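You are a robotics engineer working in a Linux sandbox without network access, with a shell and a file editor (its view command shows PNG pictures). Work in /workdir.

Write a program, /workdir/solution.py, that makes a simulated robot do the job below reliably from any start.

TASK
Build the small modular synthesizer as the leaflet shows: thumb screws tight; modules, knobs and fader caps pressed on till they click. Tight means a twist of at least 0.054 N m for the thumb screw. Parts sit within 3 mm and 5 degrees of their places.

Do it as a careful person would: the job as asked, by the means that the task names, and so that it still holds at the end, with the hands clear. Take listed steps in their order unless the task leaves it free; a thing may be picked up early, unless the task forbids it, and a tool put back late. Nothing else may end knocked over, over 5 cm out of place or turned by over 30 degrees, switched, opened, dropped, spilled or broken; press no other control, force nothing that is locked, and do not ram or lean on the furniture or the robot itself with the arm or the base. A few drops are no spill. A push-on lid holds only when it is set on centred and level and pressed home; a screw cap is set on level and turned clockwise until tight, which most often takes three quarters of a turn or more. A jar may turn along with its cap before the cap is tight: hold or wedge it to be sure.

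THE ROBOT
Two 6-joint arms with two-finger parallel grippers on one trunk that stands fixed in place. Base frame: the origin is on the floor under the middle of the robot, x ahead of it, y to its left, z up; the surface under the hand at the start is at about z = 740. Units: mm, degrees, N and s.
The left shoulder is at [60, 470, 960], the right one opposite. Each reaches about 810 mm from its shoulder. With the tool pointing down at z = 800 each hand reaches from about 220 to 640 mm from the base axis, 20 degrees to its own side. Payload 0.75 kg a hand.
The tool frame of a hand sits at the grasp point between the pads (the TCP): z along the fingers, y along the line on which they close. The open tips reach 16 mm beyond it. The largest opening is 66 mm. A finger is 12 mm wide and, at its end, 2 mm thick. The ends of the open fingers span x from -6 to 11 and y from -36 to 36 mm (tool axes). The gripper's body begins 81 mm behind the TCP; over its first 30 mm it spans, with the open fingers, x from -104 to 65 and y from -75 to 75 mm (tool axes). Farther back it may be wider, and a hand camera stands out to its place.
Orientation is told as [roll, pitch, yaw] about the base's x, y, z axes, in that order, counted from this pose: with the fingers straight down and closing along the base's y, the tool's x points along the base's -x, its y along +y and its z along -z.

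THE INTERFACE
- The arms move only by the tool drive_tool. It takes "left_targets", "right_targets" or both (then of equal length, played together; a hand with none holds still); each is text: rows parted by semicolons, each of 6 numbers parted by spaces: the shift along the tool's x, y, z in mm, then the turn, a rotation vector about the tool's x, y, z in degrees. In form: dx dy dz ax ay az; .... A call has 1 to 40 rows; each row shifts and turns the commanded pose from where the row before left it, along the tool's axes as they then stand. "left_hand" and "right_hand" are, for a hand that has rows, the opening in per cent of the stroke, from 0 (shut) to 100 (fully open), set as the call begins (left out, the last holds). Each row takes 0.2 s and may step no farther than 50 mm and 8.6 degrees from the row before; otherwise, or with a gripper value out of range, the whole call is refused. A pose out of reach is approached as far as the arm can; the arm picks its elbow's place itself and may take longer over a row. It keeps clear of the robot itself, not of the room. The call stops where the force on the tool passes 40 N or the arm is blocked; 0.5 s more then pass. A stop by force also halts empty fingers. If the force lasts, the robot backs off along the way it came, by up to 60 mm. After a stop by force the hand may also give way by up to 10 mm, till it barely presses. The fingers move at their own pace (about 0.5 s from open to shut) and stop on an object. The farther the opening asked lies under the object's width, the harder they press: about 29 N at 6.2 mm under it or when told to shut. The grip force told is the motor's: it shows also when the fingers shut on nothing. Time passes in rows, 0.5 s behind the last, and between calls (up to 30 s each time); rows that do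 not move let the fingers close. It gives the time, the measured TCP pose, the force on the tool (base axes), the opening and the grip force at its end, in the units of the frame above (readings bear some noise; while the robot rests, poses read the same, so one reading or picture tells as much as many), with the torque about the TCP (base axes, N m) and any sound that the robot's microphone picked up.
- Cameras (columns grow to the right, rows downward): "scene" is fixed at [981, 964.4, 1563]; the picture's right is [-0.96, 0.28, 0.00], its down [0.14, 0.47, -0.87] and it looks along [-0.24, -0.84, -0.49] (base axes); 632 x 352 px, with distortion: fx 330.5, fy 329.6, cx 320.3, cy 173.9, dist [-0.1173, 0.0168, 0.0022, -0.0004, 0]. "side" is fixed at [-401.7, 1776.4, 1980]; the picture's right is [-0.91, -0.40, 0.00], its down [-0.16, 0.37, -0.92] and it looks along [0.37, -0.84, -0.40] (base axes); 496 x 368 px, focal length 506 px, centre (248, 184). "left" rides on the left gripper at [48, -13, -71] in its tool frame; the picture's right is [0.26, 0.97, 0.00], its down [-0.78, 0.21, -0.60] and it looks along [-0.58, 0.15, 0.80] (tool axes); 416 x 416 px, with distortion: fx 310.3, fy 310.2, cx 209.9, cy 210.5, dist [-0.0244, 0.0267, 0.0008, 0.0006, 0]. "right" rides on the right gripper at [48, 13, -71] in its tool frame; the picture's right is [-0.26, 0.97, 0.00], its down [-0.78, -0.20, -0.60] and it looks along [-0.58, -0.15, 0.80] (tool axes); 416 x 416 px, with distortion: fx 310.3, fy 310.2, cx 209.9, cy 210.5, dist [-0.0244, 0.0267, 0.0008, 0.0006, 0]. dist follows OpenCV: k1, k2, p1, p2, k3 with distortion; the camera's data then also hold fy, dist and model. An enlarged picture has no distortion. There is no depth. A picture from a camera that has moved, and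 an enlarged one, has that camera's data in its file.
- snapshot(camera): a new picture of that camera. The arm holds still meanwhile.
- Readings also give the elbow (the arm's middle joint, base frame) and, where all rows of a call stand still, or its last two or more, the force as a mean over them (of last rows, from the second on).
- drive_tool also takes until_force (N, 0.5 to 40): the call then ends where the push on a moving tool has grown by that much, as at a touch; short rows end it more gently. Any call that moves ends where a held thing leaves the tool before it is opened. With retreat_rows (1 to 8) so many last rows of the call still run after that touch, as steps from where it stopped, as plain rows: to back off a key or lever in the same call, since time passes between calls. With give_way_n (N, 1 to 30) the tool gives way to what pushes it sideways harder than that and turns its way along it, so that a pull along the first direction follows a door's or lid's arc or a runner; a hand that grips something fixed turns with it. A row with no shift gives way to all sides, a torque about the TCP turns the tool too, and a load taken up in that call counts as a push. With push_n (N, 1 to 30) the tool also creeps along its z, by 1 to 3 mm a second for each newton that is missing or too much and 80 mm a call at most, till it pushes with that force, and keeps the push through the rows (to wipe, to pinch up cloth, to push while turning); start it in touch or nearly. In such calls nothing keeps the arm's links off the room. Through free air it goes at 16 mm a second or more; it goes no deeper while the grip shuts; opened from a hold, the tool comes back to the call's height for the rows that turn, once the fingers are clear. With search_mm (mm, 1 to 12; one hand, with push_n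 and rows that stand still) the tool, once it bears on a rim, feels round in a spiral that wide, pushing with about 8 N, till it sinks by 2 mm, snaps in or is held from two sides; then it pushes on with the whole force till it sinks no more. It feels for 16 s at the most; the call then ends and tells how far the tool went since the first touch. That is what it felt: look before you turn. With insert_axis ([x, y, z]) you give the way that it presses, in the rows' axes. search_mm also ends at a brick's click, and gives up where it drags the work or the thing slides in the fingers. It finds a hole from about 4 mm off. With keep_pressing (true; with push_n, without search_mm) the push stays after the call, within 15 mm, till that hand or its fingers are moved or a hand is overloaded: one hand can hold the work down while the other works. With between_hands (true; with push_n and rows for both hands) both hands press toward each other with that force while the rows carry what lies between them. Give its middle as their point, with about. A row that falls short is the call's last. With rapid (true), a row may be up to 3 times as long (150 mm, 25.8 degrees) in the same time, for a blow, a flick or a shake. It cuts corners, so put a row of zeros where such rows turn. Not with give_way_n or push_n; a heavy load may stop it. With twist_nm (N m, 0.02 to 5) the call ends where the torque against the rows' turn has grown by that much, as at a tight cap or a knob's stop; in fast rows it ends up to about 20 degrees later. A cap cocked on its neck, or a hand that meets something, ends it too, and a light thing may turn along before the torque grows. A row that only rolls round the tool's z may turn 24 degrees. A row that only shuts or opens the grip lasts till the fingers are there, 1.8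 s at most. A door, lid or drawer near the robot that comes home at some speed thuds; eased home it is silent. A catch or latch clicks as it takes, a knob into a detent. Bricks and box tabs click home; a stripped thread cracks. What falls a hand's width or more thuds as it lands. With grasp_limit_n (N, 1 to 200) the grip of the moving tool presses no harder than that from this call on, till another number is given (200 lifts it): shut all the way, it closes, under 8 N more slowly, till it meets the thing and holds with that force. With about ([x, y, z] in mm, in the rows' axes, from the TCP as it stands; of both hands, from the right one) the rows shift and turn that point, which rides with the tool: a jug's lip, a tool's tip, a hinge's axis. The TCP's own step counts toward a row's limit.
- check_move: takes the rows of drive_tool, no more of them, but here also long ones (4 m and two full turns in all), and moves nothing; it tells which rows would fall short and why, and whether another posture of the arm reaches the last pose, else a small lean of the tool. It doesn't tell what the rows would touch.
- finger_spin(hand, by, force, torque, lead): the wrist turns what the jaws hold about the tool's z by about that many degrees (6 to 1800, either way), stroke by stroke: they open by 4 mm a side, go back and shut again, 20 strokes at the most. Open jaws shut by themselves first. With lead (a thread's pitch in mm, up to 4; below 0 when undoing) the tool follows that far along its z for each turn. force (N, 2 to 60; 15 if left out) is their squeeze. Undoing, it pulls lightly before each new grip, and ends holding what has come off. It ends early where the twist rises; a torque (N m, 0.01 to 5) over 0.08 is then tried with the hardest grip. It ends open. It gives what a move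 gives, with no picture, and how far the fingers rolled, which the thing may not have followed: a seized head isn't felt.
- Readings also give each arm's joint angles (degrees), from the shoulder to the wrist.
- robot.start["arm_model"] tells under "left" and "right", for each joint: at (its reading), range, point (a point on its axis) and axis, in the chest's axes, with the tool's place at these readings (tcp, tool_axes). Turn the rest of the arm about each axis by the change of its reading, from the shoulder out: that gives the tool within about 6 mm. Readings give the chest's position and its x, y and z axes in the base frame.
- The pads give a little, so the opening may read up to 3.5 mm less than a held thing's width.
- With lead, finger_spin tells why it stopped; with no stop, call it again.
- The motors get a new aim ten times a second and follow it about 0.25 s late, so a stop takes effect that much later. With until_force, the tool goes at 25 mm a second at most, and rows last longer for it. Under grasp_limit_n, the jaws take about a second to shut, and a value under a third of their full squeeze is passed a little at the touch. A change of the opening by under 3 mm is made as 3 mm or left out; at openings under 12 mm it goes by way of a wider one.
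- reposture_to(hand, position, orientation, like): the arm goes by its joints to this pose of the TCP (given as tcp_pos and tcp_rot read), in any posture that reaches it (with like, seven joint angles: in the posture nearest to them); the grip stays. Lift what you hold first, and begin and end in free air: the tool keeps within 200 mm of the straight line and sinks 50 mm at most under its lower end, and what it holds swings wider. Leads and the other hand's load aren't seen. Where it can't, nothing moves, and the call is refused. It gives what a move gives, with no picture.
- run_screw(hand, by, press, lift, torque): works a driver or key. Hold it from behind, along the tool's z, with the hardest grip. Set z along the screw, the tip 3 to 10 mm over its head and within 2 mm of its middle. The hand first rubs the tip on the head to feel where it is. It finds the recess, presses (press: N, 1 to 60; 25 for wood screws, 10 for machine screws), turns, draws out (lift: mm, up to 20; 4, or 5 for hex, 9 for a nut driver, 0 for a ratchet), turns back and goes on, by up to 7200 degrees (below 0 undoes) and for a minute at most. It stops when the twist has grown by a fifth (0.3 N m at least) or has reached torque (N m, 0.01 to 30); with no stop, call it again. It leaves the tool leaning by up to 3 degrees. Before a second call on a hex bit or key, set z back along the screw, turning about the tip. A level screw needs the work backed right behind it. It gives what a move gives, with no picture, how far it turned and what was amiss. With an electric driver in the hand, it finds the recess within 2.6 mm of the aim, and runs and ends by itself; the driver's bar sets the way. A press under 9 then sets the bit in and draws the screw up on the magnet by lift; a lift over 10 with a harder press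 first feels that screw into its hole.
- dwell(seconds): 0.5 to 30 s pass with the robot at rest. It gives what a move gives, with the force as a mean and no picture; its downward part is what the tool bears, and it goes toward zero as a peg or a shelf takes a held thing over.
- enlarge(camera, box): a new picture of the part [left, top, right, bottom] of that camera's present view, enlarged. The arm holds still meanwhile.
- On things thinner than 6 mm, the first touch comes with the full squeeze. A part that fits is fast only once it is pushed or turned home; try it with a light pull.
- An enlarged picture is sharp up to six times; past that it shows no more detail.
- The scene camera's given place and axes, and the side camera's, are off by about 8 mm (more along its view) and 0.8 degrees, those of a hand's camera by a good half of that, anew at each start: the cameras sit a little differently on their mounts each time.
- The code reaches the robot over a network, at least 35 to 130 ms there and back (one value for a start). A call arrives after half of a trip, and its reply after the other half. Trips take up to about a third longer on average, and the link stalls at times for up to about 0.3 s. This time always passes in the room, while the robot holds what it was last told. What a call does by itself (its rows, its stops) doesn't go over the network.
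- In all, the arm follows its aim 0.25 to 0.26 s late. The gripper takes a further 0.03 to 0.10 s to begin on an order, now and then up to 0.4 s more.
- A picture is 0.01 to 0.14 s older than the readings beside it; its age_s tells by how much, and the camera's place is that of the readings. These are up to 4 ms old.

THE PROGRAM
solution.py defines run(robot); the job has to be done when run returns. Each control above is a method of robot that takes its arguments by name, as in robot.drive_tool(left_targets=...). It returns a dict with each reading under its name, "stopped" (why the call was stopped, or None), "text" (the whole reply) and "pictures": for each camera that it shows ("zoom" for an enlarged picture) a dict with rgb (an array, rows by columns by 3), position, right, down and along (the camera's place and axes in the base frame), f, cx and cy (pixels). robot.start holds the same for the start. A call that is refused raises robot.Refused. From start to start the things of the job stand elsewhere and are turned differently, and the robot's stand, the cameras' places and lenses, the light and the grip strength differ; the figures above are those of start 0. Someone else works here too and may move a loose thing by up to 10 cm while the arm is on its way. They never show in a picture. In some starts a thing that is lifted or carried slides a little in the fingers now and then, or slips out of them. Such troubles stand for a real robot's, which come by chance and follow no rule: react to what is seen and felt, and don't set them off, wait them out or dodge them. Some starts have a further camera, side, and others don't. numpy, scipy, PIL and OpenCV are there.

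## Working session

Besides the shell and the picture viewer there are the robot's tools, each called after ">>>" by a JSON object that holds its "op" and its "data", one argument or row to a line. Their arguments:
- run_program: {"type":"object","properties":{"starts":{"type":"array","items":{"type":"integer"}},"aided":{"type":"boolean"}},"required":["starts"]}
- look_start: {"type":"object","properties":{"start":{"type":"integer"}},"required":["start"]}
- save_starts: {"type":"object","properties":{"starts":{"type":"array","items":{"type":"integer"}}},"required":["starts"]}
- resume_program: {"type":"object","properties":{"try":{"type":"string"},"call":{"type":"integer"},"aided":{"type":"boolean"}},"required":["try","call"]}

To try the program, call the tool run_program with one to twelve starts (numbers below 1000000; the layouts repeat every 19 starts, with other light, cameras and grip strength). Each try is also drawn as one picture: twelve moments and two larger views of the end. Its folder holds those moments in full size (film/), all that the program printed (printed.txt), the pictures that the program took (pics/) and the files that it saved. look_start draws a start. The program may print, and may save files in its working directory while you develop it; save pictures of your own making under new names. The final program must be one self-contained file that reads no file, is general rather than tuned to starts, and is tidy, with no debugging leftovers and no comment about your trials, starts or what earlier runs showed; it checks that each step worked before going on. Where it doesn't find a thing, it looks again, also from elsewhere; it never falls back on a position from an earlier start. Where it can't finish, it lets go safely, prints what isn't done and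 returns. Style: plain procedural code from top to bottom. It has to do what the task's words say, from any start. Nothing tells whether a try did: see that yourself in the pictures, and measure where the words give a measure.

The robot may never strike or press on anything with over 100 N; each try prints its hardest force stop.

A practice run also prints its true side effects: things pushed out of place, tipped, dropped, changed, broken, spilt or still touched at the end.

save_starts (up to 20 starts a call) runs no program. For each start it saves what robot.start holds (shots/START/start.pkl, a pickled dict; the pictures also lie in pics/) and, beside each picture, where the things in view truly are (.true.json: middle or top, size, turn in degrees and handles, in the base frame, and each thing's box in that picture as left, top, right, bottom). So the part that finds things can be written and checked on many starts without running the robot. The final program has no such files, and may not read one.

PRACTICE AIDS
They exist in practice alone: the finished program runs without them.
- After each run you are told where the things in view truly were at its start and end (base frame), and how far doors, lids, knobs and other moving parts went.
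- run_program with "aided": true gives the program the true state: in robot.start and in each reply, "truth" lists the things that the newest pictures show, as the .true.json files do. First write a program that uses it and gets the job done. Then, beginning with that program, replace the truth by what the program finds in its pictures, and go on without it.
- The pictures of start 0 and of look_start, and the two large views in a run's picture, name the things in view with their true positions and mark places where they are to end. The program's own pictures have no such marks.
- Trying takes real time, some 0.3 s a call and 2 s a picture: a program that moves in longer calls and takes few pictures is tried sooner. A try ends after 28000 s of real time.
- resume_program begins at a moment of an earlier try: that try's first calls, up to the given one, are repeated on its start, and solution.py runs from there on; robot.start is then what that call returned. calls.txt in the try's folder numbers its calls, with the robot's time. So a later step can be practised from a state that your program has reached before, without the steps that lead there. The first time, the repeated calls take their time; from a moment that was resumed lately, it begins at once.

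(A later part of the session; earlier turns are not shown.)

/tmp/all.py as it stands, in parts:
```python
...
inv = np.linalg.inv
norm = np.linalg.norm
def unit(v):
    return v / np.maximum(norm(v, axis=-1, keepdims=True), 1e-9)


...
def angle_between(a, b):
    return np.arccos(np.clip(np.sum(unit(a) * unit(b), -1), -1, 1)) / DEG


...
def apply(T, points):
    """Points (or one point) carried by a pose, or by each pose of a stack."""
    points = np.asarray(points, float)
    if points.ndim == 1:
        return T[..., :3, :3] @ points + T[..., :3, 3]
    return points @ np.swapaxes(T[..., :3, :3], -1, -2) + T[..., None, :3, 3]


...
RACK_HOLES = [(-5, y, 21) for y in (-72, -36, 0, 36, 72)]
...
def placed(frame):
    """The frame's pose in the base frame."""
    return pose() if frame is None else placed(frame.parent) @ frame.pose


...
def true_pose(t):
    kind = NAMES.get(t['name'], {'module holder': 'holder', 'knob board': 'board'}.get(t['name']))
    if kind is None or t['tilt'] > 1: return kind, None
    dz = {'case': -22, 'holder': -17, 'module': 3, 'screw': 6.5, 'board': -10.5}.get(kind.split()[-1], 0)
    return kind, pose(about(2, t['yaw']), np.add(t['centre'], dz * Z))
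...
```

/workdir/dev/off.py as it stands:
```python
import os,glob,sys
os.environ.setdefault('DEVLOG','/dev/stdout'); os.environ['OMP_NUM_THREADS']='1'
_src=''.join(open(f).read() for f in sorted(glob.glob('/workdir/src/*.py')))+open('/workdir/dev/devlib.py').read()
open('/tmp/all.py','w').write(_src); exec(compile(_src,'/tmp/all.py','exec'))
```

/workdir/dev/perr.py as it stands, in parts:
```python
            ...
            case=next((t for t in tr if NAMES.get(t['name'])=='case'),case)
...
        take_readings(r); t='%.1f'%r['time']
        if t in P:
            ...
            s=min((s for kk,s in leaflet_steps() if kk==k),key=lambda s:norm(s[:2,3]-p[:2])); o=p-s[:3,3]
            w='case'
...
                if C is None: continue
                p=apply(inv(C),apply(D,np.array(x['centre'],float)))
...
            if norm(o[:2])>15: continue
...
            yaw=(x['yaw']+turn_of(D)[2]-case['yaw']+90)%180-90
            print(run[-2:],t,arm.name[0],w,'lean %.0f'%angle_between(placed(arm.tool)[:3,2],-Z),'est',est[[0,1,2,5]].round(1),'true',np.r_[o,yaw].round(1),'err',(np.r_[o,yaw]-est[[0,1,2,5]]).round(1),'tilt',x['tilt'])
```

```bash
cd /workdir && python3 - <<'E'
s=open('dev/perr.py').read()
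s=s.replace("            continue\n        take","            board=next((t for t in tr if t['name']=='knob board'),board); continue\n        take")
s=s.replace("""            if norm(o[:2])>15: continue
""","""            w='case'
            if norm(o[:2])>15 and board:
                C=true_pose(board)[1]; w='rack'
                if C is None: continue
                p=apply(inv(C),apply(D,np.array(x['centre'],float)))
                o=min([p-np.multiply(h,(f,1,1))-(0,0,8.5) for h in RACK_HOLES for f in (1,-1)],key=norm)
            if norm(o[:2])>15: continue
            if k=='screw': o[2]+=6.5
            a=unit(np.cross(C[:3,:3].T@placed(arm.tool)[:3,1],Z)); B=np.array([a,np.cross(Z,a),Z]); est[:3]=B@est[:3]; o=B@o
""").replace("arm.name[0],'est'","arm.name[0],w,'lean %.0f'%angle_between(placed(arm.tool)[:3,2],-Z),'est'")
open('dev/perr.py','w').write(s)
E
python3 dev/perr.py screw $(cd runs; ls -d 028*) | sed 's/  */ /g; s/\[ /[/g' > /tmp/ps.txt; awk '{print}' /tmp/ps.txt | sed -E 's/ -?[0-9.]+ ?\]/]/g' | cut -c1-110 | head -150
```

```text
39 971.3 r case lean 31 est [0.7 0.5 4.4] true [-1.3 0.5 4.] err [-2. 0. -0.4] tilt 2
39 1115.0 r case lean 23 est [-1.3 0.2 7.6] true [-2.1 0.3 7.5] err [-0.8 0.1 -0.1] tilt 3
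39 1123.9 r case lean 24 est [-2.1 -0.2 7.] true [-2.7 -0.5 7.2] err [-0.6 -0.4 0.3] tilt 1
39 1133.1 r case lean 24 est [-0.8 0.2 3.5] true [-0.4 0.1 3.8] err [0.4 -0.2 0.3] tilt 5
39 1338.2 r case lean 11 est [-0.6 1.3 3.5] true [0.1 0.5 1.8] err [0.7 -0.8 -1.8] tilt 2
39 1417.4 l case lean 42 est [0.3 -0.2 5.8] true [-0.6 -0.8 4.3] err [-0.9 -0.6 -1.5] tilt 2
39 1640.0 r case lean 6 est [-0.2 -0.1 4.3] true [-0.7 -0.1 4.2] err [-0.5 0. -0.1] tilt 1
39 1832.8 r rack lean 59 est [-1.1 -0.8 2.2] true [-4.4 3.1 -17.6] err [-3.3 3.8 -19.9] tilt 0
39 1868.8 r case lean 1 est [1.6 1.3 4.2] true [2.3 1. -17.4] err [0.7 -0.3 -21.7] tilt 0
39 1940.6 r case lean 1 est [-0. 0.2 4.6] true [0.9 -0.3 4.2] err [1. -0.5 -0.4] tilt 3
41 757.3 r case lean 7 est [-0.1 -0.1 4.9] true [0.8 -0.2 4.] err [1. -0.1 -0.9] tilt 1
41 1028.2 r case lean 1 est [-0.1 -0.4 3.5] true [-0.7 0.4 3.5] err [-0.5 0.7 0.1] tilt 1
41 1273.0 r case lean 3 est [-0.4 1.5 9.4] true [-1.1 1.6 9.6] err [-0.8 0. 0.3] tilt 0
41 1285.4 r case lean 3 est [0.7 0.2 3.7] true [0.1 -0.3 4.5] err [-0.6 -0.4 0.7] tilt 0
41 1517.6 r case lean 5 est [0.4 -0.2 3.6] true [-0.1 0.1 4.3] err [-0.5 0.3 0.7] tilt 1
41 1792.1 r case lean 3 est [-0.2 -0.2 3.8] true [1.4 0.1 4.1] err [1.6 0.3 0.2] tilt 3
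42 787.6 r case lean 6 est [-0.4 0.2 4.8] true [-0.2 -0.6 4.7] err [0.2 -0.8 -0.] tilt 2
42 936.4 r case lean 5 est [-0.1 0.1 3.5] true [-0.9 -1.3 4.] err [-0.8 -1.3 0.5] tilt 1
42 1083.6 r case lean 6 est [0.5 2.1 9.4] true [0.2 2.5 10.] err [-0.3 0.4 0.6] tilt 2
42 1093.6 r case lean 6 est [1.1 1.9 9.3] true [0.8 2.5 9.2] err [-0.3 0.6 -0.1] tilt 3
42 1100.8 r case lean 6 est [1.1 1.1 8.4] true [1.1 1.4 9.] err [0. 0.3 0.7] tilt 3
42 1109.0 r case lean 6 est [1.1 -0.2 3.5] true [1. 0.2 3.8] err [-0.1 0.4 0.3] tilt 3
42 1248.6 r case lean 3 est [0.6 -0.3 4.1] true [0.7 -0.4 4.2] err [0.1 -0.1 0.1] tilt 2
42 1386.0 r case lean 7 est [1.1 0.2 3.5] true [0.8 0.2 2.9] err [-0.3 0. -0.6] tilt 4
43 796.7 r case lean 16 est [-0.2 2.2 1.1] true [0.2 1.7 0.4] err [0.4 -0.5 -0.7] tilt 2
43 948.4 r case lean 10 est [3.3 1.1 8.] true [4.8 1. 6.9] err [1.5 -0.2 -1.1] tilt 3
43 960.0 r case lean 11 est [2.9 1.4 6.4] true [2.7 1.7 5.8] err [-0.2 0.3 -0.6] tilt 3
43 1111.9 r case lean 5 est [0.9 -1.7 5.7] true [0.4 -1.2 5.5] err [-0.5 0.5 -0.2] tilt 1
43 1164.1 r case lean 3 est [1.5 -0. 7.5] true [-0. 0.3 7.5] err [-1.5 0.3 -0.] tilt 5
43 1175.6 r case lean 2 est [1.7 -1.1 2.3] true [1.4 -0.7 2.8] err [-0.3 0.4 0.5] tilt 5
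43 1329.8 r case lean 6 est [0.7 0.1 3.8] true [0.8 -0.6 4.] err [0.1 -0.7 0.3] tilt 3
44 905.8 r case lean 14 est [0.3 0.3 4.4] true [1.1 0.3 4.1] err [0.8 0.1 -0.3] tilt 0
44 1060.2 r case lean 6 est [0.1 0.1 4.2] true [-0.2 -0. 3.9] err [-0.2 -0.2 -0.3] tilt 2
44 1204.5 r case lean 7 est [0.1 0.4 4.2] true [-0.1 0.5 4.5] err [-0.2 0.2 0.3] tilt 2
44 1410.4 r case lean 8 est [1.7 -0.1 3.8] true [2. -0.6 4.1] err [0.3 -0.6 0.3] tilt 3
44 1626.2 r case lean 2 est [-0. 0.2 3.9] true [-0.3 0.7 3.7] err [-0.3 0.5 -0.2] tilt 2
46 1111.8 r case lean 6 est [-0.2 0.1 4.5] true [-0.4 -0.1 4.3] err [-0.1 -0.2 -0.2] tilt 2
46 1325.8 r case lean 3 est [-0.6 -0. 4.7] true [0.2 0.4 4.3] err [0.8 0.5 -0.4] tilt 1
46 1610.4 r case lean 6 est [0.5 -0.1 4.3] true [-0.4 -0.1 4.3] err [-0.9 0.1 -0.] tilt 2
46 1831.2 r case lean 4 est [-0.2 0.2 4.5] true [-0.2 1.1 3.7] err [-0.1 0.9 -0.8] tilt 2
46 2127.5 r case lean 1 est [0.3 1.6 10.] true [-0.7 1.4 9.9] err [-1.1 -0.2 -0.] tilt 1
46 2138.9 r case lean 1 est [0. -0.4 4.4] true [-1. -0.5 4.1] err [-1. -0. -0.3] tilt 1
48 782.5 l case lean 30 est [0.2 -0.1 4.1] true [-0.9 -0.5 4.3] err [-1.1 -0.4 0.2] tilt 1
48 923.0 l case lean 42 est [-0.3 -0. 4.6] true [1.1 -0.5 3.4] err [1.4 -0.5 -1.1] tilt 1
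48 1067.2 r case lean 30 est [0.5 0. 4.] true [-0.3 -0.6 4.3] err [-0.8 -0.6 0.2] tilt 1
48 1310.7 r case lean 17 est [0.7 0. 4.5] true [-0.2 0.2 4.7] err [-0.9 0.2 0.2] tilt 2
48 1547.6 r case lean 9 est [0.9 0. 3.6] true [0.5 -0.4 3.8] err [-0.4 -0.4 0.2] tilt 2
51 789.0 r case lean 6 est [0. 0.2 4.6] true [-0.9 -0.2 3.8] err [-0.9 -0.4 -0.8] tilt 2
51 1066.9 r case lean 3 est [-0.5 -0.4 3.5] true [-0.8 -1.1 4.2] err [-0.3 -0.6 0.7] tilt 1
51 1271.8 r case lean 3 est [0.3 -0.3 4.3] true [0.8 0. 5.] err [0.5 0.3 0.7] tilt 1
51 1527.3 r case lean 2 est [-0. -0.5 4.] true [0.5 -0. 4.8] err [0.6 0.5 0.8] tilt 1
51 1789.6 r case lean 2 est [1.1 -0.2 3.2] true [1.5 0.7 4.3] err [0.4 0.9 1.1] tilt 1
52 791.8 r case lean 3 est [-0.2 0.7 4.1] true [0.3 -0.1 3.1] err [0.5 -0.8 -1.] tilt 1
52 929.2 r case lean 5 est [0.1 -0.5 7.2] true [-0.2 -1.1 7.] err [-0.3 -0.6 -0.2] tilt 1
52 938.6 r case lean 6 est [-0. 0.4 4.] true [0.4 -0.9 4.] err [0.4 -1.3 -0.1] tilt 1
52 1156.4 r case lean 5 est [-0.6 -0.7 7.4] true [-0.6 -1.3 7.3] err [-0. -0.6 -0.] tilt 3
52 1168.0 r case lean 4 est [0.3 -0.4 6.9] true [0.2 -0.6 7.2] err [-0.1 -0.2 0.3] tilt 1
52 1177.4 r case lean 4 est [0.8 -0.5 7.] true [0.9 -1.6 7.4] err [0.1 -1. 0.4] tilt 1
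52 1187.3 r case lean 3 est [-0. -1. 6.7] true [-0.1 -1.9 7.2] err [-0.1 -0.9 0.5] tilt 1
52 1194.5 r case lean 3 est [1.6 1.3 8.2] true [0.9 0.8 9.5] err [-0.7 -0.4 1.3] tilt 2
52 1202.8 r case lean 3 est [-1.2 -0.1 8.7] true [-1.5 -0.1 9.8] err [-0.3 -0. 1.] tilt 0
52 1213.0 r case lean 3 est [1.5 0.6 2.7] true [1.1 0.6 3.3] err [-0.4 -0. 0.6] tilt 0
52 1413.5 r case lean 1 est [-0.4 -1.2 8.2] true [-0.2 -1.2 7.4] err [0.3 0. -0.8] tilt 2
52 1421.8 r case lean 1 est [-0.4 -0. 4.6] true [-0.3 -0.3 3.6] err [0.1 -0.3 -1.] tilt 1
52 1638.2 r rack lean 47 est [-0.5 -0. -0.5] true [-6.1 -4.5 0.8] err [-5.6 -4.5 1.3] tilt 1
52 1662.6 r case lean 8 est [-0.4 0.7 4.8] true [-0.3 -0.1 3.8] err [0.1 -0.7 -1.] tilt 2
53 849.5 r case lean 5 est [-0.3 -0.1 4.5] true [-0.6 -0.6 3.6] err [-0.4 -0.5 -0.9] tilt 1
53 1010.5 r case lean 6 est [0.2 -0. 5.5] true [-0.1 -0.5 4.1] err [-0.3 -0.5 -1.4] tilt 2
53 1243.3 r case lean 3 est [-0.1 0.1 4.4] true [0.7 -0.8 4.] err [0.8 -0.8 -0.3] tilt 3
53 1735.4 r case lean 4 est [0. 0.2 3.6] true [-0.7 -0. 3.3] err [-0.8 -0.2 -0.3] tilt 1
53 1987.6 r case lean 4 est [0.6 -0.1 2.8] true [0. 1.8 3.5] err [-0.6 1.9 0.6] tilt 2
74 1098.5 r case lean 5 est [-0.3 0.4 4.5] true [-1.1 -0.6 3.8] err [-0.9 -1. -0.6] tilt 1
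74 1316.4 r case lean 3 est [0.1 0. 4.3] true [0.4 -0.3 4.4] err [0.3 -0.4 0.1] tilt 3
74 1528.9 r case lean 4 est [1. -1.1 9.6] true [0.2 -1.2 10.9] err [-0.8 -0.1 1.3] tilt 3
74 1539.5 r case lean 4 est [0.8 0.4 4.1] true [0.4 0.3 4.8] err [-0.4 -0.1 0.7] tilt 1
74 1810.7 r case lean 2 est [0. 0.2 4.1] true [-1.1 0.4 4.1] err [-1.2 0.2 -0.1] tilt 1
74 2005.0 l case lean 44 est [0.9 1. 4.4] true [0.4 0.5 4.2] err [-0.4 -0.5 -0.2] tilt 2
```

```bash
cd /workdir && dev/seg 028_start39 1300 1345 XXX 150 | sed -E 's/lag \[[^]]*\]//' | tail -42; echo; dev/seg 028_start39 1822 1885 'XXX' 130 | sed -E 's/lag \[[^]]*\]//' | grep -v rel
```

```text
1311.0 rel [ 0.64 0.07 1.6 -0.18 -0.5 -0. ]
1311.0 PECK screw [0. 0. 0.] [ 0.64 0.07 1.6 -0.18 -0.5 -0. ] [-6. 0. 10.]
1312.0 . r 2 [ 483.3 -326.5 769.7]  F [ 4. -1. 4.] w 11.8 28.6
1313.1 . r 2 [ 483.2 -326.4 769.8]  F [-2. 1. 3.] w 26.8 0.1
1314.7 . r 5 [ 485.3 -326.5 816. ]  F [10. 0. -6.] w 26.8 0.0
1314.7 view 279 watch -1_finger:0.00 1_finger:0.00 -1_finger:0.26 1_finger:0.53 board:0.71 red_knob:0.81 screw:0.88
1314.7 screw [ 483.7 -327.7 771.1] yaw -74.9 tilt 1.9 in tool [-38.64 -0.98 23.38] [ 0.86 -0.04 -0.51]
1314.7 plan screw [ 483.7 -327.7 771.1] yaw -74.9 tilt 1.9 cost 0.3 checks 2 r [ 484. -328. 771.] lean 8/-0 op 13 > r [306. 71. 795.] lean 9/-0 op 13
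1317.1 . r 8 [ 482.3 -325.1 814.6]  F [11. 3. -3.] w 26.8 0.0
1317.1 view 280 watch -1_finger:0.00 1_finger:0.00 -1_finger:0.26 1_finger:0.53 board:0.87 yellow_knob:0.88 screw:0.95 screw:0.62
1317.1 screw [ 482.6 -326.6 771. ] yaw -44.9 tilt 1.8 in tool [-8.24 -1.18 42.75] [ 0.17 0.01 -0.98]
1318.6 . r 4 [ 482.2 -327.8 799.1]  F [0. 0. 3.] w 26.8 0.0
1319.7 . r 3 [ 482.1 -327. 787.3]  F [2. 0. 3.] w 26.8 0.0
1320.7 . r 2 [ 481.7 -326.1 774.6]  F [2. 0. 4.] w 26.8 0.2
1321.7 . r 2 [ 480.4 -325.8 766. ]  F [-1. 0. 3.] w 26.8 0.0
1322.8 . r 3 [ 481.4 -326.9 765.9]  F [ 7. 2. -4.] w 26.8 0.1
1324.0 . r 2 [ 481.6 -327.4 766.2]  F [ 4. 1. -1.] w 12.3 28.5
1324.0 GRIP screw 12.3 14 [0.62 1.24 0.82]
1324.0 view 281 watch -1_finger:0.00 1_finger:0.00 -1_finger:0.26 1_finger:0.53 board:0.97 yellow_knob:0.87 screw:0.82
1324.0 screw [ 482.1 -327.3 771.1] yaw -44.9 tilt 2.3 in tool [ 0.24 0.08 -4.66] [ 0.18 -0. -0.98]
1325.6 . r 5 [ 481.8 -328.1 807.7]  F [ 0. 1. -6.] w 12.3 29.2
1333.0 . r 33 [307.8 69. 826.5]  F [1. 2. 2.] w 12.3 29.2
1333.0 view 282 watch -1_finger:0.00 1_finger:0.00 -1_finger:0.26 1_finger:0.53 case:0.93 screw:0.90
1333.0 screw [307.2 68.8 830.6] yaw -166.5 tilt 1.4 in tool [ 0.1 0.04 -4.19] [ 0.2 0. -0.98]
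1334.3 . r 3 [308. 71.5 810.3]  F [-1. -3. 4.] w 12.3 29.2
1334.3 view 283 watch -1_finger:0.00 1_finger:0.00 -1_finger:0.26 1_finger:0.53 case:0.91 screw:0.84
1334.3 screw [307.3 71.2 814.1] yaw -166.7 tilt 1.1 in tool [-0.1 0.09 -3.84] [ 0.2 0. -0.98]
1335.4 . r 2 [307.5 72.1 803.6]  F [-1. 1. 3.] w 12.3 29.0
1336.3 . r 2 [306.5 71.2 798. ]  F [2. 6. 1.] w 12.6 28.7
1336.3 rel [ 0.93 -0.54 6.99 -0.49 0.71 0.31]
1337.3 . r 2 [306.5 71.1 797.8]  F [-0. -3. 2.] w 12.5 29.0
1337.3 rel [ 1.01 -0.58 6.82 -0.5 0.69 0.37]
1338.2 . r 2 [308. 71. 794.5]  F [-3. -8. 8.] w 11.8 29.1
1338.2 rel [ 1.12 0.94 3.53 -0.34 0.72 -0. ]
1338.2 PECK screw [0. 0. 0.] [ 1.12 0.94 3.53 -0.34 0.72 -0. ] [-3. -8. 8.]
1339.2 . r 2 [308. 71.4 793.8]  F [ -6. -12. 2.] w 11.8 29.6
1340.3 . r 2 [308.7 71.4 793.4]  F [-0. -0. 2.] w 26.8 0.0
1342.1 . r 6 [308.7 70. 831.1]  F [ 1. 2. -6.] w 26.8 0.1
1342.1 REFIT screw False 0.6 [0. 0. 0. 0. 0. 0.]
1342.1 view 284 watch -1_finger:0.00 1_finger:0.00 -1_finger:0.26 1_finger:0.53 case:0.89 screw:0.25
1342.1 screw [306.2 71.7 799.8] yaw -166.6 tilt 0.7 in tool [-7.71 -1.93 30.27] [ 0.2 -0. -0.98]
1342.1 LEFT screw [-0. 0. 5. 0. -0. 0.] False

1827.0 . r 2 [ 482.2 -325.2 780.8]  F [-5. -1. 5.] w 15.7 29.0
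1828.0 . r 2 [ 481.6 -325.1 778.5]  F [-6. 0. 4.] w 15.7 29.1
1828.9 . r 2 [ 481.7 -325. 777.8]  F [-4. -1. 4.] w 15.7 29.2
1829.9 . r 2 [ 483.1 -325.5 774.4]  F [-5. 0. 4.] w 15.7 28.9
1830.8 . r 2 [ 483.3 -325. 772.9]  F [-3. 1. 4.] w 15.7 29.3
1831.8 . r 2 [ 482.3 -324.9 769.8]  F [-5. 1. 7.] w 15.7 29.2
1832.8 . r 2 [ 483.2 -324.7 769.6]  F [-5. -2. 12.] w 15.7 28.3
1832.8 PECK screw [0. 0. 0.] [ 1.12 0.75 2.21 -0.42 -0.16 -0.72] [-5. -2. 12.]
1833.7 . r 2 [ 483.3 -324.5 769.7]  F [-7. -1. 3.] w 15.7 28.9
1834.9 . r 2 [ 484.3 -324.5 770.1]  F [-6. 1. 3.] w 26.7 0.0
1836.4 . r 5 [ 488. -324.8 816.7]  F [ 9. -1. -7.] w 26.7 0.0
1836.4 REFIT case False 0.81 [0. 0. 0. 0. 0. 0.]
1836.4 view 343 watch -1_finger:0.00 1_finger:0.00 -1_finger:0.26 1_finger:0.53 case:0.39 holder:0.73 board:0.83 red_knob:0.74 blu
1836.4 screw [ 484.3 -327.5 772.5] yaw 89.2 tilt 4.6 in tool [39.11 4.17 20.37] [-0.89 -0.03 -0.45]
1836.4 plan screw [ 484.3 -327.5 772.5] yaw 89.2 tilt 4.6 cost 0.0 checks 2 r [ 484. -328. 773.] lean 5/-0 op 13 > r [292. -21. 79
1845.8 . r 28 [ 482.9 -326.5 814.9]  F [ 1. -1. -5.] w 26.7 0.1
1845.8 REFIT screw False 0.63 [0. 0. 0. 0. 0. 0.]
1845.8 view 344 watch -1_finger:0.00 1_finger:0.00 -1_finger:0.26 1_finger:0.53 board:0.79 yellow_knob:0.71 screw:0.15
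1845.8 screw [ 484.3 -327.5 772.5] yaw -105.9 tilt 4.6 in tool [ 2.91 0.97 42.11] [ 0. -0. -1.]
1847.8 . r 4 [ 486.5 -327.5 802.4]  F [-2. -1. 4.] w 26.7 0.0
1849.0 . r 3 [ 484. -326.9 786.7]  F [-3. -2. 4.] w 26.7 0.0
1850.0 . r 2 [ 484.2 -327.4 778.5]  F [3. 0. 3.] w 26.7 0.0
1850.9 . r 2 [ 483.8 -328.1 768.3]  F [ 0. -0. 4.] w 26.7 0.0
1852.1 . r 2 [ 484. -328.2 767.8]  F [3. 1. 5.] w 15.6 28.9
1852.1 GRIP screw 15.6 14 [0.25 0.41 0.75]
1852.1 REFIT screw True 0.61 [ 5.9 -0.05 0.36 -0.14 -2.95 -0.01]
1852.1 view 345 watch -1_finger:0.00 1_finger:0.00 -1_finger:0.26 1_finger:0.53 board:0.83 yellow_knob:0.80 screw:0.53
1852.1 screw [ 486.1 -322.1 772.1] yaw -105.9 tilt 7.5 in tool [ 6.29 -0.05 -4.42] [ 0.05 -0. -1. ]
1854.3 . r 5 [ 484.8 -329.2 809.5]  F [ 0. 0. -6.] w 15.6 28.9
1857.9 . r 15 [297.9 -19.4 827.6]  F [ -6. -11. 0.] w 15.6 28.8
1857.9 view 346 watch -1_finger:0.00 1_finger:0.00 -1_finger:0.26 1_finger:0.53 case:0.87 screw:0.75
1857.9 screw [291.1 -20.3 833.4] yaw 11.8 tilt 3.7 in tool [ 7.2 0.2 -5.09] [-0. -0.01 -1. ]
1859.2 . r 3 [298.2 -19. 812.3]  F [3. 4. 2.] w 15.6 28.7
1859.2 REFIT screw False 0.78 [0. 0. 0. 0. 0. 0.]
1859.2 view 347 watch -1_finger:0.00 1_finger:0.00 -1_finger:0.26 1_finger:0.53 case:0.87 screw:0.54
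1859.2 screw [290.8 -20. 818. ] yaw 11.4 tilt 2.4 in tool [ 7.5 0.37 -5.52] [-0.01 0.01 -1. ]
1860.9 . r 2 [297.3 -21.4 801.9]  F [2. 4. 2.] w 15.6 29.2
1861.8 . r 2 [298.2 -20.5 801.4]  F [1. 0. 2.] w 15.6 28.7
1862.8 . r 2 [298.2 -20.6 801.4]  F [-0. -0. 3.] w 15.6 29.7
1863.7 . r 2 [298.3 -20.2 800.4]  F [ 4. 7. -3.] w 15.6 28.2
1864.7 . r 2 [296.3 -19.8 800.4]  F [ 6. 12. -4.] w 15.6 29.1
1865.7 . r 2 [296.6 -21.8 796.2]  F [ 6. 12. -2.] w 15.6 28.5
1866.6 . r 2 [298. -21.8 796.5]  F [ 1. 3. -2.] w 15.6 29.3
1867.8 . r 3 [299. -18.5 794.1]  F [-4. -8. 1.] w 15.6 29.6
1868.8 . r 2 [299. -18.3 793.9]  F [-5. -9. 9.] w 15.6 28.8
1868.8 PECK screw [0. 0. 0.] [-1.65 1.17 4.23 -0.23 0.42 0.31] [-5. -9. 9.]
1870.0 . r 2 [299.7 -17.5 795.2]  F [ -6. -11. 0.] w 15.6 29.5
1871.0 . r 2 [299.4 -16.9 795.3]  F [-4. -6. 1.] w 26.7 0.1
1872.8 . r 6 [298.9 -16.9 839.6]  F [ 1. 1. -6.] w 26.7 0.0
1872.8 REFIT screw False 0.82 [0. 0. 0. 0. 0. 0.]
1872.8 view 348 watch -1_finger:0.00 1_finger:0.00 -1_finger:0.26 1_finger:0.53 case:0.86 screw:0.21
1872.8 screw [291.6 -19.8 800.5] yaw 10.8 tilt 4.7 in tool [ 7.6 -2.38 39.32] [-0.01 0.11 -0.99]
1872.8 LEFT screw [-1.84 1.14 5.39 1.12 -4.55 0.01] False
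1878.8 . r 24 [294.7 -18.5 835.1]  F [ 7. 12. -3.] w 26.7 0.1
1878.8 view 349 watch -1_finger:0.00 1_finger:0.00 -1_finger:0.26 1_finger:0.53 case:0.91 screw:0.30
1878.8 case [354.5 77.3 739.6] yaw -94.2 tilt 0.5 in tool [ 88.27 -69.09 96.54] [ 0.02 -0. -1. ]
1880.3 . r 4 [293.1 -21.2 811.7]  F [-4. -8. 1.] w 26.7 0.1
1881.3 . r 2 [293.5 -19.5 803. ]  F [1. 3. 2.] w 26.7 0.1
1882.3 . r 2 [293.6 -20.1 793.1]  F [0. 2. 3.] w 26.7 0.1
1883.2 . r 2 [293. -20. 790.9]  F [-0. -0. 2.] w 26.7 0.0
1883.2 view 350 watch -1_finger:0.00 1_finger:0.00 -1_finger:0.26 1_finger:0.53 case:0.97 screw:0.36
1883.2 case [354. 77.8 739.5] yaw -93.9 tilt 0.5 in tool [111.61 -28.36 52.04] [ 0.01 0.01 -1. ]
1884.4 . r 2 [290.8 -22.4 791. ]  F [-4. -7. 1.] w 26.7 0.0
```

```bash
cd /workdir
cat src/70_plan.py src/75_case.py; grep -a -h GRIP runs/028*/log.txt | sed -E 's/^ *[0-9.]+ GRIP ([a-z]+ )?([a-z]+) ([0-9.]+) ([0-9.]+).*/\2 \4 \3/' | sort | uniq -c | awk '{k=$2" "$3; a[k]=a[k]" "$4"x"$1} END{for(k in a)print k":"a[k]}'
```

```text
# ---------------------------------------------------------------- planning grasps

def grasps_of(family):
    """The ways to pinch a thing: the tool's poses in the thing's axes, the widths held and what each way costs."""
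    along_x, along_y, along_z, leans, rows = about(2, 90), UPRIGHT, about(0, (90, -90)), range(-180, 180, 10), []
    pinches = {  # the closing line, the width, the place of the fingertips, their depth beyond it, the leans, the cost
        'module': [(about(2, yaw), 10.4, (0, 53, 9), 3, range(-50, 51, 10), 0) for yaw in (0, 180)],
        'cheek': [(along_x, 16, (0, y, z), 0, leans, abs(y) / 40) for y in range(-60, 61, 20) for z in (15, 9, -9)]
        + [(line, 46, (0, y, 0), 2, leans, abs(y) / 20) for line in along_z for y in range(-30, 31, 15)],
        'screw': [(along_y, 14, (0, 0, 0), depth, leans, cost) for depth, cost in ((4, 0), (2, 0.3))]
        + [(line, 24, (0, 0, -6), 3.5, (0,), 3) for line in along_z],
        'knob': [(along_y, 18, (0, 0, 0), depth, leans, cost) for depth, cost in ((3, 0), (1.5, 0.3))]
        + [(line, 16, (0, 0, 0), 3, (0,), 1) for line in along_z],
        'cap': [(line, width, (0, 0, 0), depth, leans, cost) for line, width in zip((along_x, along_y, *along_z), (12, 18, 16, 16))
                for depth, cost in ((2.5, 0), (0.5, 0.2), (-1.5, 0.5))],
    }
    for line, width, place, depth, angles, cost in pinches[family]:
        rows += [(pose(line @ about(1, lean) @ POINTING_DOWN, place) @ pose(at=depth * Z - TIP), width, cost) for lean in angles]
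    return Record(**dict(zip(('poses', 'widths', 'costs'), map(np.array, zip(*rows)))))


def twins(family):
    """The turns about its own axis that leave a thing as it was."""
    return pose(about(2, np.arange(0, 360, {'screw': 15, 'knob': 15, 'cap': 180, 'cheek': 180}.get(family, 360))))


def way_out(T):
    """The direction, as nearly up as the fingers allow, in which the tool comes and goes."""
    return unit(Z - T[2, 1] * T[:3, 1])


def surroundings(but=()):
    """The shapes and poses of the things on the table and of the robot's body."""
    things = known_things([world.left.tool, world.right.tool, *but])
    return [(thing.shape, placed(thing)) for thing in things] + [(ROBOT_BODY, pose())]


def best_opening(arm, scene, T, width):
    """The clearance of the hand on its way to a grasp, and the opening that gives it."""
    way = shifted(T, np.array([[0], [7], [20], [45]]) * way_out(T))
    return max((min(room(arm, scene, way, width + extra).min(), 4), width + extra) for extra in (4, 7, 13))


def reach_costs(tools, lean_cost):
    """What poses of the tool cost each arm. Leaning and strained postures cost more."""
    lean = angle_between(tools[..., :3, 2], -Z)
    cost = np.where(lean > 75, np.inf, lean_cost * (lean / 45) ** 2)
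    return np.array([cost + 1.5 * strain(angles_for(arm, tools)) + 0.5 * strain(angles_for(arm, shifted(tools, 40 * Z))) for arm in world.arms])


def station(thing, T, grasps, lean_cost=1.0, rolls=(0,), cost=0):
    """A pose of a thing, with what each grasp costs each arm there. Collisions are only looked for later."""
    rolled = pose(at=TIP) @ pose(about(0, rolls)) @ pose(at=-TIP)
    tools = ((T @ twins(thing.family))[:, None, None] @ grasps.poses @ rolled[:, None]).reshape(-1, len(grasps.poses), 4, 4)
    cost = cost + (tools[..., 2, 1] / 0.35) ** 2 + grasps.costs / 2 + np.resize(np.abs(rolls) / 8, len(tools))[:, None]
    cost[apply(tools, HAND_BODY['corners'].reshape(-1, 3))[..., 2].min(-1) < TABLE_TOP] = np.inf
    return Record(pose=T, tools=tools, costs=cost + reach_costs(tools, lean_cost), openings={}, scene=None)


def free_spots(scene, size):
    """Places on the table to set a thing down: a roomy one for each arm, and one between them that may be narrow."""
    spots = np.insert(grid(np.arange(250, 540, 15), np.arange(-420, 421, 15)).reshape(-1, 2), 2, TABLE_TOP + 5, 1)
    gaps = np.minimum(clearance(scene, spots, size + 80), spots[:, 0] - world.edge + 20)
    reach = np.array([np.maximum(abs(norm(spots[:, :2] - arm.shoulder[:2, 3], axis=1) - 430) - 80, 0) for arm in world.arms])
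    return [spots[np.argmax(gaps - far - 500 * (gaps < need + 12))] - 5 * Z
            for far, need in ((0.4 * reach[0], size), (0.4 * reach[1], size), (0.8 * reach.max(0), min(size, 25)))]


def free_rack_holes():
    boards = [placed(thing) for thing in known_things() if thing.family == 'board']
    others = scenery([(thing.shape, placed(thing)) for thing in known_things() if thing.family != 'board'])
    return [hole for T in boards for hole in apply(T, RACK_HOLES) if clearance(others, hole + 8 * Z) > 10]


def way_stations(thing, grasps):
    """The poses in which a thing can be left to be grasped anew."""
    rests = {'cheek': [(UPRIGHT, 23, 0), (ON_SIDE, 8, 0), (ON_END, 70, 1), (ON_END.T, 70, 1)], 'module': [(about(0, 8), 22.2, 2)],
             'screw': [(ON_SIDE, 7, 0)]}.get(thing.family, [(R, height, 0) for R, height, _ in RESTS[thing.family][1:]])
    scene, outside = scenery(surroundings([thing, world.table])), skin(thing.shape['corners'], 15)
    poses = [(pose(about(2, yaw) @ R, spot + height * Z), cost) for spot in free_spots(scene, extent(thing)) for R, height, cost in rests
             for yaw in range(0, 360 // len(twins(thing.family)) if abs(R[2, 2]) > 0.9 else 360, 30)]
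    stations = [station(thing, T, grasps, cost=cost) for T, cost in poses
                if clearance(scene, apply(T, outside)).min() > 10 and apply(T, outside)[:, 0].min() > world.edge]
    if thing.family == 'screw':
        stations += [station(thing, pose(at=hole + 8.5 * Z), grasps, cost=0.5) for hole in free_rack_holes()]
    return stations


def plan(thing, goal):
    """The first carry of the cheapest series, three at most, that brings a thing to its goal; or None."""
    grasps, around = grasps_of(thing.family), surroundings([thing])
    stations = [station(thing, placed(thing), grasps, rolls=(0,) if thing.family in ('screw', 'knob') else (0, -8, 8, -16, 16, -24, 24)),
                station(thing, goal, grasps, 6.0), *way_stations(thing, grasps)]
    costs = np.array([one.costs.min(1).ravel() for one in stations])
    for _ in range(4000):
        to_go = [costs[1]]  # for each arm and grasp, with the thing in hand and 0, 1 or 2 stops ahead
        for _ in range(2):
            to_go.append(np.min(costs[2:] + np.min(costs[2:] + to_go[-1], 1, keepdims=True) + 2, 0, initial=np.inf))
        stops = np.argmin([np.min(costs[0] + ahead) for ahead in to_go])
        if np.min(costs[0] + to_go[stops]) == np.inf:
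            break
        steps, at = [], 0
        for left in range(stops, -1, -1):
            hold = np.argmin(costs[at] + to_go[left])
            then = 2 + np.argmin(costs[2:, hold] + np.min(costs[2:] + to_go[left - 1], 1)) if left else 1
            steps, at = steps + [(at, hold), (then, hold)], then
        ends = []
        for at, hold in steps:
            one, (side, grasp) = stations[at], divmod(hold, len(grasps.poses))
            key = side, one.costs[side, :, grasp].argmin(), grasp
            if key in one.openings:
                ends.append(Record(arm=world.arms[side], tool=one.tools[key[1:]], opening=one.openings[key], target=one.pose,
                                   grasp=grasps.poses[grasp], width=grasps.widths[grasp]))
                continue
            one.scene = one.scene or scenery(around + [(thing.shape, one.pose)])
            gap, one.openings[key] = best_opening(world.arms[side], one.scene, one.tools[key[1:]], grasps.widths[grasp])
            one.costs[key] += np.inf if gap < 0.4 else 0.5 * max(3 - gap, 0) ** 2
            costs[at] = one.costs.min(1).ravel()
        if len(ends) == len(steps):
            log_plan(thing, ends, np.min(costs[0] + to_go[stops]), sum(len(one.openings) for one in stations))  # dev
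            return Record(**{**vars(ends[0]), 'target': ends[1].tool @ inv(ends[1].grasp), 'release': ends[1].opening, 'final': stops == 0})
    return None


# ---------------------------------------------------------------- where the case is best worked on

def module_seat(colour):
    return pose(at=(MODULES[colour][1], 0, RAIL_TOP + PANEL))


def case_way(goal):
    """The poses through which the case slides to a goal."""
    start = placed(world.case)
    step = step_between(start, goal)
    return np.array([nudged(start, share * step) for share in np.linspace(0, 1, int(norm(step * [1, 1, 1, 2, 2, 2]) / 25) + 2)[1:]])


def in_the_way(goal):
    """The things that the case would brush against on its way to a goal, or come to stand too near to."""
    inverses, found = inv(np.r_[[placed(world.case)], case_way(goal)]), []
    for thing in known_things([world.case, world.table, world.left.tool, world.right.tool]):
        points = apply(inverses @ placed(thing), skin(thing.shape['corners'][:1], 8 if thing.family != 'leaflet' else 20))
        gaps = np.max(abs(points[..., :2]) - (149, 70), -1).min(1)
        if gaps.min() < min(gaps[0] - 1, 8) or gaps[-1] < min(gaps[0] - 1, 8 if thing.family in FURNISHINGS else 20):
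            found.append(thing)
    return found


def work_pose(for_modules):
    """A pose of the case in which the arms easily reach the seats of the modules or else those of the small parts,
    with nothing in the way there. The arm on whose side these lie is preferred."""
    here = placed(world.case)
    places = np.array(list(itertools.product(np.arange(world.edge + 71, 520, 14), range(-200, 221, 15), range(-130, -49, 8))))
    poses = pose(about(2, places[:, 2]), places * [1, 1, 0] + TABLE_TOP * Z)
    poses = np.r_[[here], poses[apply(poses, SHAPES['case']['corners'][0])[..., 0].min(1) > world.edge]]
    costs = np.hypot(norm((poses - here)[:, :3, 3], axis=1), 5 * angle_between(poses[:, :3, 0], here[:3, 0])) / 250
    costs[1:] += 1
    for colour, (_, _, shafts) in MODULES.items():
        seats = poses[:, None] @ module_seat(colour)
        if for_modules:
            costs += np.minimum(reach_costs(seats @ grasps_of('module').poses, 12)[0].min(1), 30)
        else:
            left, right = reach_costs(seats @ pose(POINTING_DOWN, [(0, y, 25) for y in (SCREW_Y, *shafts)]), 0)
            costs += np.minimum(np.minimum(left + 0.7, right), 30).sum(1)
    best = next(k for k in np.argsort(costs) if k == 0 or not in_the_way(poses[k]))
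    log('work pose', costs[best], costs.min(), poses[best][:3, 3], heading(poses[best][:3, 0]))  # dev
    return poses[best]


module 10.4: 11.0x8 11.1x8 11.2x36 11.3x5 12.7x1
knob 18: 15.8x2 15.9x1 16.0x4 16.1x3 16.2x5 16.3x4 16.4x2 16.5x5 16.6x4 16.7x2 16.8x8 16.9x2 17.0x6 17.1x2
cap 12: 11.1x1 11.2x3 11.3x1
cheek 16: 14.9x5 15.0x15 15.1x9 15.2x8 15.3x1 16.8x1
cheek 46: 45.1x2 45.4x1
cap 16: 15.7x1
screw 14: 0.0x1 11.7x8 11.8x32 11.9x23 12.0x2 12.1x6 12.2x6 12.3x4 12.4x5 12.5x8 12.6x9 12.7x1 15.6x1 15.7x1 15.9x1
screw 24: 22.8x1 22.9x1
cap 18: 17.1x2 17.3x3 17.4x3 17.5x4 17.6x5
```

```bash
cd /workdir && cat src/55_paths.py; sed -n '/^def find_again/,$p' src/65_survey.py; grep -n '^def ' src/60_find.py src/65_survey.py
```

```text
# ---------------------------------------------------------------- free postures and paths

SAFE_HEIGHT = TABLE_TOP + 130
ROBOT_BODY = shape([box('black', (-250, 162), (-630, 630), (780, 845), None)] + [rod('black', 60, 470 * s, 105, (833, 1010), None) for s in SIGNS])
HAND_BODY = shape([box('finger', (-27, 27), (-75, 75), (-130, -81), None), box('finger', (-104, 66), (-28, 28), (-135, -70), None),
                   box('finger', (-35, 35), (-35, 35), (-235, -130), None)])


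def skin(solids, spacing):
    """Points on the faces of blocks, each given by its corners."""
    points = []
    for corners in solids:
        grid = corners.reshape(2, 2, 2, 3)
        counts = [int(norm(np.diff(grid, axis=k), axis=-1).max() / spacing) + 2 for k in range(3)]
        a, b, c = (np.linspace((1, 0), (0, 1), count) for count in counts)
        outer = np.pad(np.zeros(np.subtract(counts, 2), bool), 1, constant_values=True)
        points.append(np.einsum('ai,bj,ck,ijkx->abcx', a, b, c, grid)[outer])
    return np.concatenate(points)


FINGER_SKIN = np.r_[skin(SHAPES['1 finger']['corners'][:2], 20),
                    skin([wedge('finger', ((-9, 12.2), (2.1, 11), -4), ((-1.8, 8.2), (0.1, 2.2), 16.3))['corners']], 7.5)]
HAND_SKIN = np.r_[skin([box('finger', *sides)['corners'] for sides in (
    ((-27, 27), (-75, 75), (-130, -81)), ((-104, -27), (-23, 23), (-135, -81)), ((40, 66), (-2, 28), (-100, -66)))], 19),
    skin([box('finger', (-35, 35), (-35, 35), (-235, -150))['corners']], 45)]


def hand_points(arm, opening):
    finger = FINGER_SKIN + opening / 2 * Y
    return np.r_[finger, finger * [1, -1, 1], HAND_SKIN * [1, -arm.out, 1]]


def obstacles(arm, but=()):
    """All that the arm could run into, the robot and its other hand too."""
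    robot = [(ROBOT_BODY, pose()), (HAND_BODY, placed(other_arm(arm).tool))]
    return scenery([(thing.shape, placed(thing)) for thing in known_things([arm.tool, *but])] + robot)


def other_arm(arm):
    return world.left if arm is world.right else world.right


def room(arm, scene, T, opening):
    """The hand's least clearance at each pose, less a margin that grows from the fingertips backward."""
    points = hand_points(arm, opening)
    return np.min(clearance(scene, apply(T, points)) - np.clip(0.06 * (16 - points[:, 2]), 0, 6), -1)


def strain(q):
    """How awkward postures are: 0 in the middle of the joints' ranges, infinite beyond what is usable."""
    usable = np.array([[-110, -60, 24, -125, 13, -168], [110, 67, 165, 125, 116, 168]])
    easy = np.array([[-90, -30, 55, -60, 28, -140], [90, 55, 150, 60, 98, 140]])
    beyond = np.maximum(np.maximum((easy[0] - q) / (easy[0] - usable[0]), (q - easy[1]) / (usable[1] - easy[1])), 0)
    return np.where(np.all(beyond <= 1, -1), np.sum(beyond ** 2, -1), np.inf)


def way_is_clear(arm, scene, corners, opening):
    """Whether the hand and its load keep off everything, more so the farther they are from the path's ends."""
    path = tool_at(arm, np.array(spaced(corners, 20)))
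    gaps = room(arm, scene, path, opening)
    if arm.holds:
        gaps = np.minimum(gaps, clearance(scene, apply(path @ arm.holds.pose, skin(arm.holds.shape['corners'], 15))).min(1))
    from_ends = cdist(path[:, :3, 3], tool_at(arm, np.array([corners[0], corners[-1]]))[:, :3, 3]).min(1)
    return np.all(gaps > np.minimum(0.2 * from_ends - 2, 18))


def raised(arm, q, height):
    """The posture with the tool lifted to a height, and drawn toward the shoulder if need be."""
    T = tool_at(arm, q)
    inward = unit((arm.shoulder - T)[:3, 3] * [1, 1, 0])
    options = angles_for(arm, shifted(T, max(height - T[2, 3], 0) * Z + np.arange(0, 120, 10)[:, None] * inward))
    return next((option for option in options if option[2] > 20), q - [0, 12, 0, 0, 0, 0])


def travel(arm, T, opening=None):
    """Brings the tool near T, over the top of whatever is in between. An empty hand takes an opening on the way."""
    opening = None if arm.holds else opening
    start, goal, scene = arm.links.angles, angles_for(arm, T), obstacles(arm)
    if np.isnan(goal[2]):
        raise Mishap('a place is out of reach')
    corners = [start, goal]
    for height in SAFE_HEIGHT + np.array([-30, 10, 60, 120]):
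        if way_is_clear(arm, scene, corners, max(arm.width, opening or 0)):
            break
        corners = [start, raised(arm, start, height), raised(arm, goal, height), goal]
    corners = [b for a, b in zip(corners, corners[1:]) if norm(b - a) > 0.01] or [goal]
    return follow(arm, corners, opening)


def glide(arm, T, opening=None, stride=12):
    """Moves the tool to about T in a straight line, as far as it reaches."""
    start = placed(arm.tool)
    step = step_between(start, T)
    shares = np.linspace(0, 1, int(norm(step) / 40) + 2)[1:]
    corners = angles_for(arm, np.array([nudged(start, share * step) for share in shares]))
    return follow(arm, [q for q in corners if q[2] > 15] or [arm.links.angles], opening, stride)


def park(arm):
    T = pose(POINTING_DOWN, (330, 450 * arm.out, TABLE_TOP + 230))
    if norm(miss_of(arm, T)) > 25:
        travel(arm, T, STROKE)


def aim_camera(arm, point, distance, direction=Z):
    """Moves the camera to see a point from about that direction, in the part of the picture above the fingers."""
    choices = np.array(list(itertools.product(range(0, 360, 30), (1, 14, 27, 40, 53, 66), range(0, 360, 20), (0, 50, 120))))
    R = about(2, choices[:, 0]) @ about(1, choices[:, 1]) @ about(2, choices[:, 2])
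    tools = pose(R @ about(0, 170), point + (distance + choices[:, 3:]) * R[:, :, 2]) @ inv(arm.camera.pose)
    q, scene = angles_for(arm, tools), obstacles(arm)
    cost = (strain(q) + (angle_between(R[:, :, 2], direction) / 22) ** 2 + choices[:, 3] / 80
            + np.nan_to_num(norm(q - arm.links.angles, axis=1)) / 130)
    for k in np.argsort(cost)[:np.isfinite(cost).sum()]:
        if room(arm, scene, tools[k], STROKE) > 20:
            travel(arm, tools[k], STROKE)
            return


def picture(arm, point=None, size=0):
    """A view from the arm's camera; with a point, enlarged so that it shows size mm around it."""
    if point is not None:
        whole = view_of(arm, arm.lens)
        half = np.clip(whole.focal[0] * size / 2 / norm(point - whole.camera[:3, 3]), whole.size[0] / 12, whole.size.min() / 2)
        middle = np.clip(project(whole, point), half, whole.size - half)
        frame = [int(value) for value in np.r_[middle - half, middle + half]]
        return view_of(arm, world.robot.enlarge(camera=arm.name, box=frame)['pictures']['zoom'])
    return view_of(arm, world.robot.snapshot(camera=arm.name)['pictures'][arm.name])


def find_again(thing):
    """Looks for a thing where it was last, then around there, then on all of the table."""
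    T = placed(thing)
    arm = nearest_arm(T[:3, 3])
    last = [T[:3, 3]] if T[0, 3] > world.edge else []
    return (last and examine(arm, thing, T)) or find(arm, thing, [], first=last) or find(other_arm(arm), thing, [])


def find_moved():
    """Looks for the furnishings that were missed at their places. What stood on one is taken to have gone along."""
    for base in [thing for thing in world.things if thing.family in FURNISHINGS and thing.missed]:
        outer = base.shape['corners'][0].max(0)[:2]
        load = [thing for thing in known_things([world.table]) if thing.parent is None and thing.family not in FURNISHINGS
                and np.all(abs((inv(placed(base)) @ placed(thing))[:2, 3]) < outer)]
        for thing in load:
            put(thing, placed(thing), 0, base)
        found = find_again(base)
        log('FOUND AGAIN', found, where(base))  # dev
        for thing in load:
            put(thing, placed(thing), leeway(thing, 1.5))
        base.known, base.missed = True, base is world.case and not found
    if world.case.missed:
        raise Mishap('the case is lost')


def find_table_edge(views):
    """The table's near edge is where, with nothing on it, its top sharply ends against the darker floor."""
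    trials, ys, scores = grid(np.arange(130, 400, 2.0), np.arange(-0.06, 0.061, 0.006)).reshape(-1, 2), np.arange(-350, 351, 10), 0
    lines = np.stack(np.broadcast_arrays(trials[:, :1] + trials[:, 1:] * ys, ys, TABLE_TOP), -1)
    for view in views:
        scene, light = scene_of(known_things(), view), np.log(cv2.blur(view.rgb.mean(-1), (3, 3)) + 12)
        first = rendered(view, scene, grid(np.arange(0, view.size[0], 4), np.arange(0, view.size[1], 4)))[1]
        bare = cv2.resize(cv2.erode(np.float32(scene['paint'][first] == PAINTS.index('table')), np.ones((5, 5))), tuple(view.size))
        inner, outer = (project(view, lines + 4 * s * X) for s in (1, -1))
        contrast = np.clip((colours_at(light, inner) - colours_at(light, outer)) / 0.2 - 0.5, 0, 1) * in_picture(view, outer)
        scores = scores + np.sum(contrast * (colours_at(bare * likeness(view)[PAINTS.index('table')], inner) > 0.3), 1)
    middle, slant = trials[scores.argmax()]
    world.edge = max(middle + 200 * abs(slant), NEAREST)
    log('edge', middle, round(slant, 3), scores.max(), scores[abs(trials[:, 0] - middle) > 25].max())  # dev
    return scores.max() > 15


def find_leaflet(views):
    """The leaflet only has to be kept clear of. Around it all is warmer in colour or darker."""
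    border = np.r_[np.linspace((-200, -96, 1), (200, -96, 1), 24), *(np.linspace((210 * s, -91, 10), (210 * s, 30, 250), 12) for s in SIGNS)]
    outward = np.repeat([-Y, -X, X], [24, 12, 12], 0)
    best = np.array([720.0, 0, -90])
    for stride in (1, 0.3):
        trials = best + stride * np.array(list(itertools.product(range(-90, 91, 10), range(-200, 201, 20), range(-24, 25, 3))))
        poses, scores = pose(about(2, trials[:, 2]), trials * [1, 1, 0] + TABLE_TOP * Z), 0
        for view in views:
            pixels = [project(view, apply(poses, border + s * 11 * stride * outward)) for s in (1, -1)]
            change = np.subtract(*(colours_at(np.log(cv2.blur(view.rgb, (3, 3)) + 12), side) for side in pixels))
            contrast = np.maximum((change[..., 0] - change[..., 2]) / 0.12 * (change[..., 2] < 0.3), -change[..., 2] / 0.8)
            scores = scores + np.mean(np.clip(contrast, 0, 1) * in_picture(view, pixels[0]), 1)
        best = trials[scores.argmax()]
    put(new_thing('leaflet'), poses[scores.argmax()], 0)
    log('leaflet', best, scores.max())  # dev
    return scores.max() > 0.8


def find_holder(arm):
    """The holder is under those modules that lie level and in line."""
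    holder = new_thing('holder')
    poses = np.array([placed(thing) for thing in known_things() if thing.family == 'module'] or [pose()])
    T = poses[np.argmin(cdist(poses[:, :3, 3], poses[:, :3, 3]).sum(1))]
    T = pose(about(2, heading(T[:3, 0])), (*T[:2, 3], TABLE_TOP))
    if not examine(arm, holder, T):
        put(holder, T, leeway(holder, 5))


def survey():
    """Learns the arms' errors and finds every thing."""
    left, right = world.left, world.right
    world.case = new_thing('case')
    park(right)
    if not find_case(left, learn_fingers(left)):
        raise Mishap('the case is not found')
    if not find_leaflet([look(left, np.array([600, y, TABLE_TOP]), 480, slanted(180, 30)) for y in (-100, 130)]):
        raise Mishap('the leaflet is not found')
    views = []
    for colour in MODULES:
        find(left, new_thing(colour + ' module'), views)
    find_holder(left)
    park(left)
    learn_fingers(right)
    if not learn_joints(right):
        raise Mishap('the two arms see the case at different places')
    views = []
    if not find(right, new_thing('board'), views):
        raise Mishap('the board is not found')
    if not find_table_edge([look(right, np.array([260, y, TABLE_TOP]), OVERVIEW, slanted(0, 10)) for y in (-150, 0)]):
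        raise Mishap("the table's edge is not found")
    knobs = [colour + ' knob' for colour in MODULES if colour != 'green' for _ in MODULES[colour][2]]
    parts = [new_thing(kind) for kind in ['cheek'] * 2 + knobs + ['cap'] * 2 + ['screw'] * 5]
    for plainly in (True, False):
        for part in parts:
            if not part.known:
                find(right, part, views, plainly and extent(part) < 30)


src/60_find.py:17:def extent(thing):
src/60_find.py:21:def leeway(thing, mm):
src/60_find.py:27:def evidence(view, thing):
src/60_find.py:45:def outline(clues, thing, T, stride):
src/60_find.py:55:def match(clues, thing, T, fineness=20, steps=0):
src/60_find.py:70:def ground(scene, point):
src/60_find.py:75:def rested(scene, thing, T, limit):
src/60_find.py:81:def sightings(clues, thing, around, radius, most=4):
src/60_find.py:111:def trial_fit(thing, all_clues, T, free):
src/60_find.py:127:def best_first(fits):
src/60_find.py:132:def best_pose(thing, all_clues, options):
src/65_survey.py:6:def slanted(bearing, lean=30):
src/65_survey.py:10:def look(arm, point, distance=OVERVIEW, direction=Z, size=None):
src/65_survey.py:20:def table_spots(arm):
src/65_survey.py:25:def silhouettes(views):
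src/65_survey.py:33:def fit_fingers(arm, blends):
src/65_survey.py:57:def learn_fingers(arm):
src/65_survey.py:71:def learn_joints(arm):
src/65_survey.py:83:def find_case(arm, views):
src/65_survey.py:102:def shows_colour(thing, all_clues, T):
src/65_survey.py:112:def shows_holes(all_clues, T):
src/65_survey.py:124:def examine(arm, thing, T):
src/65_survey.py:150:def find(arm, thing, views, plainly=False, first=()):
src/65_survey.py:173:def nearest_arm(point):
src/65_survey.py:177:def find_again(thing):
src/65_survey.py:185:def find_moved():
src/65_survey.py:202:def find_table_edge(views):
src/65_survey.py:219:def find_leaflet(views):
src/65_survey.py:238:def find_holder(arm):
src/65_survey.py:248:def survey():
```

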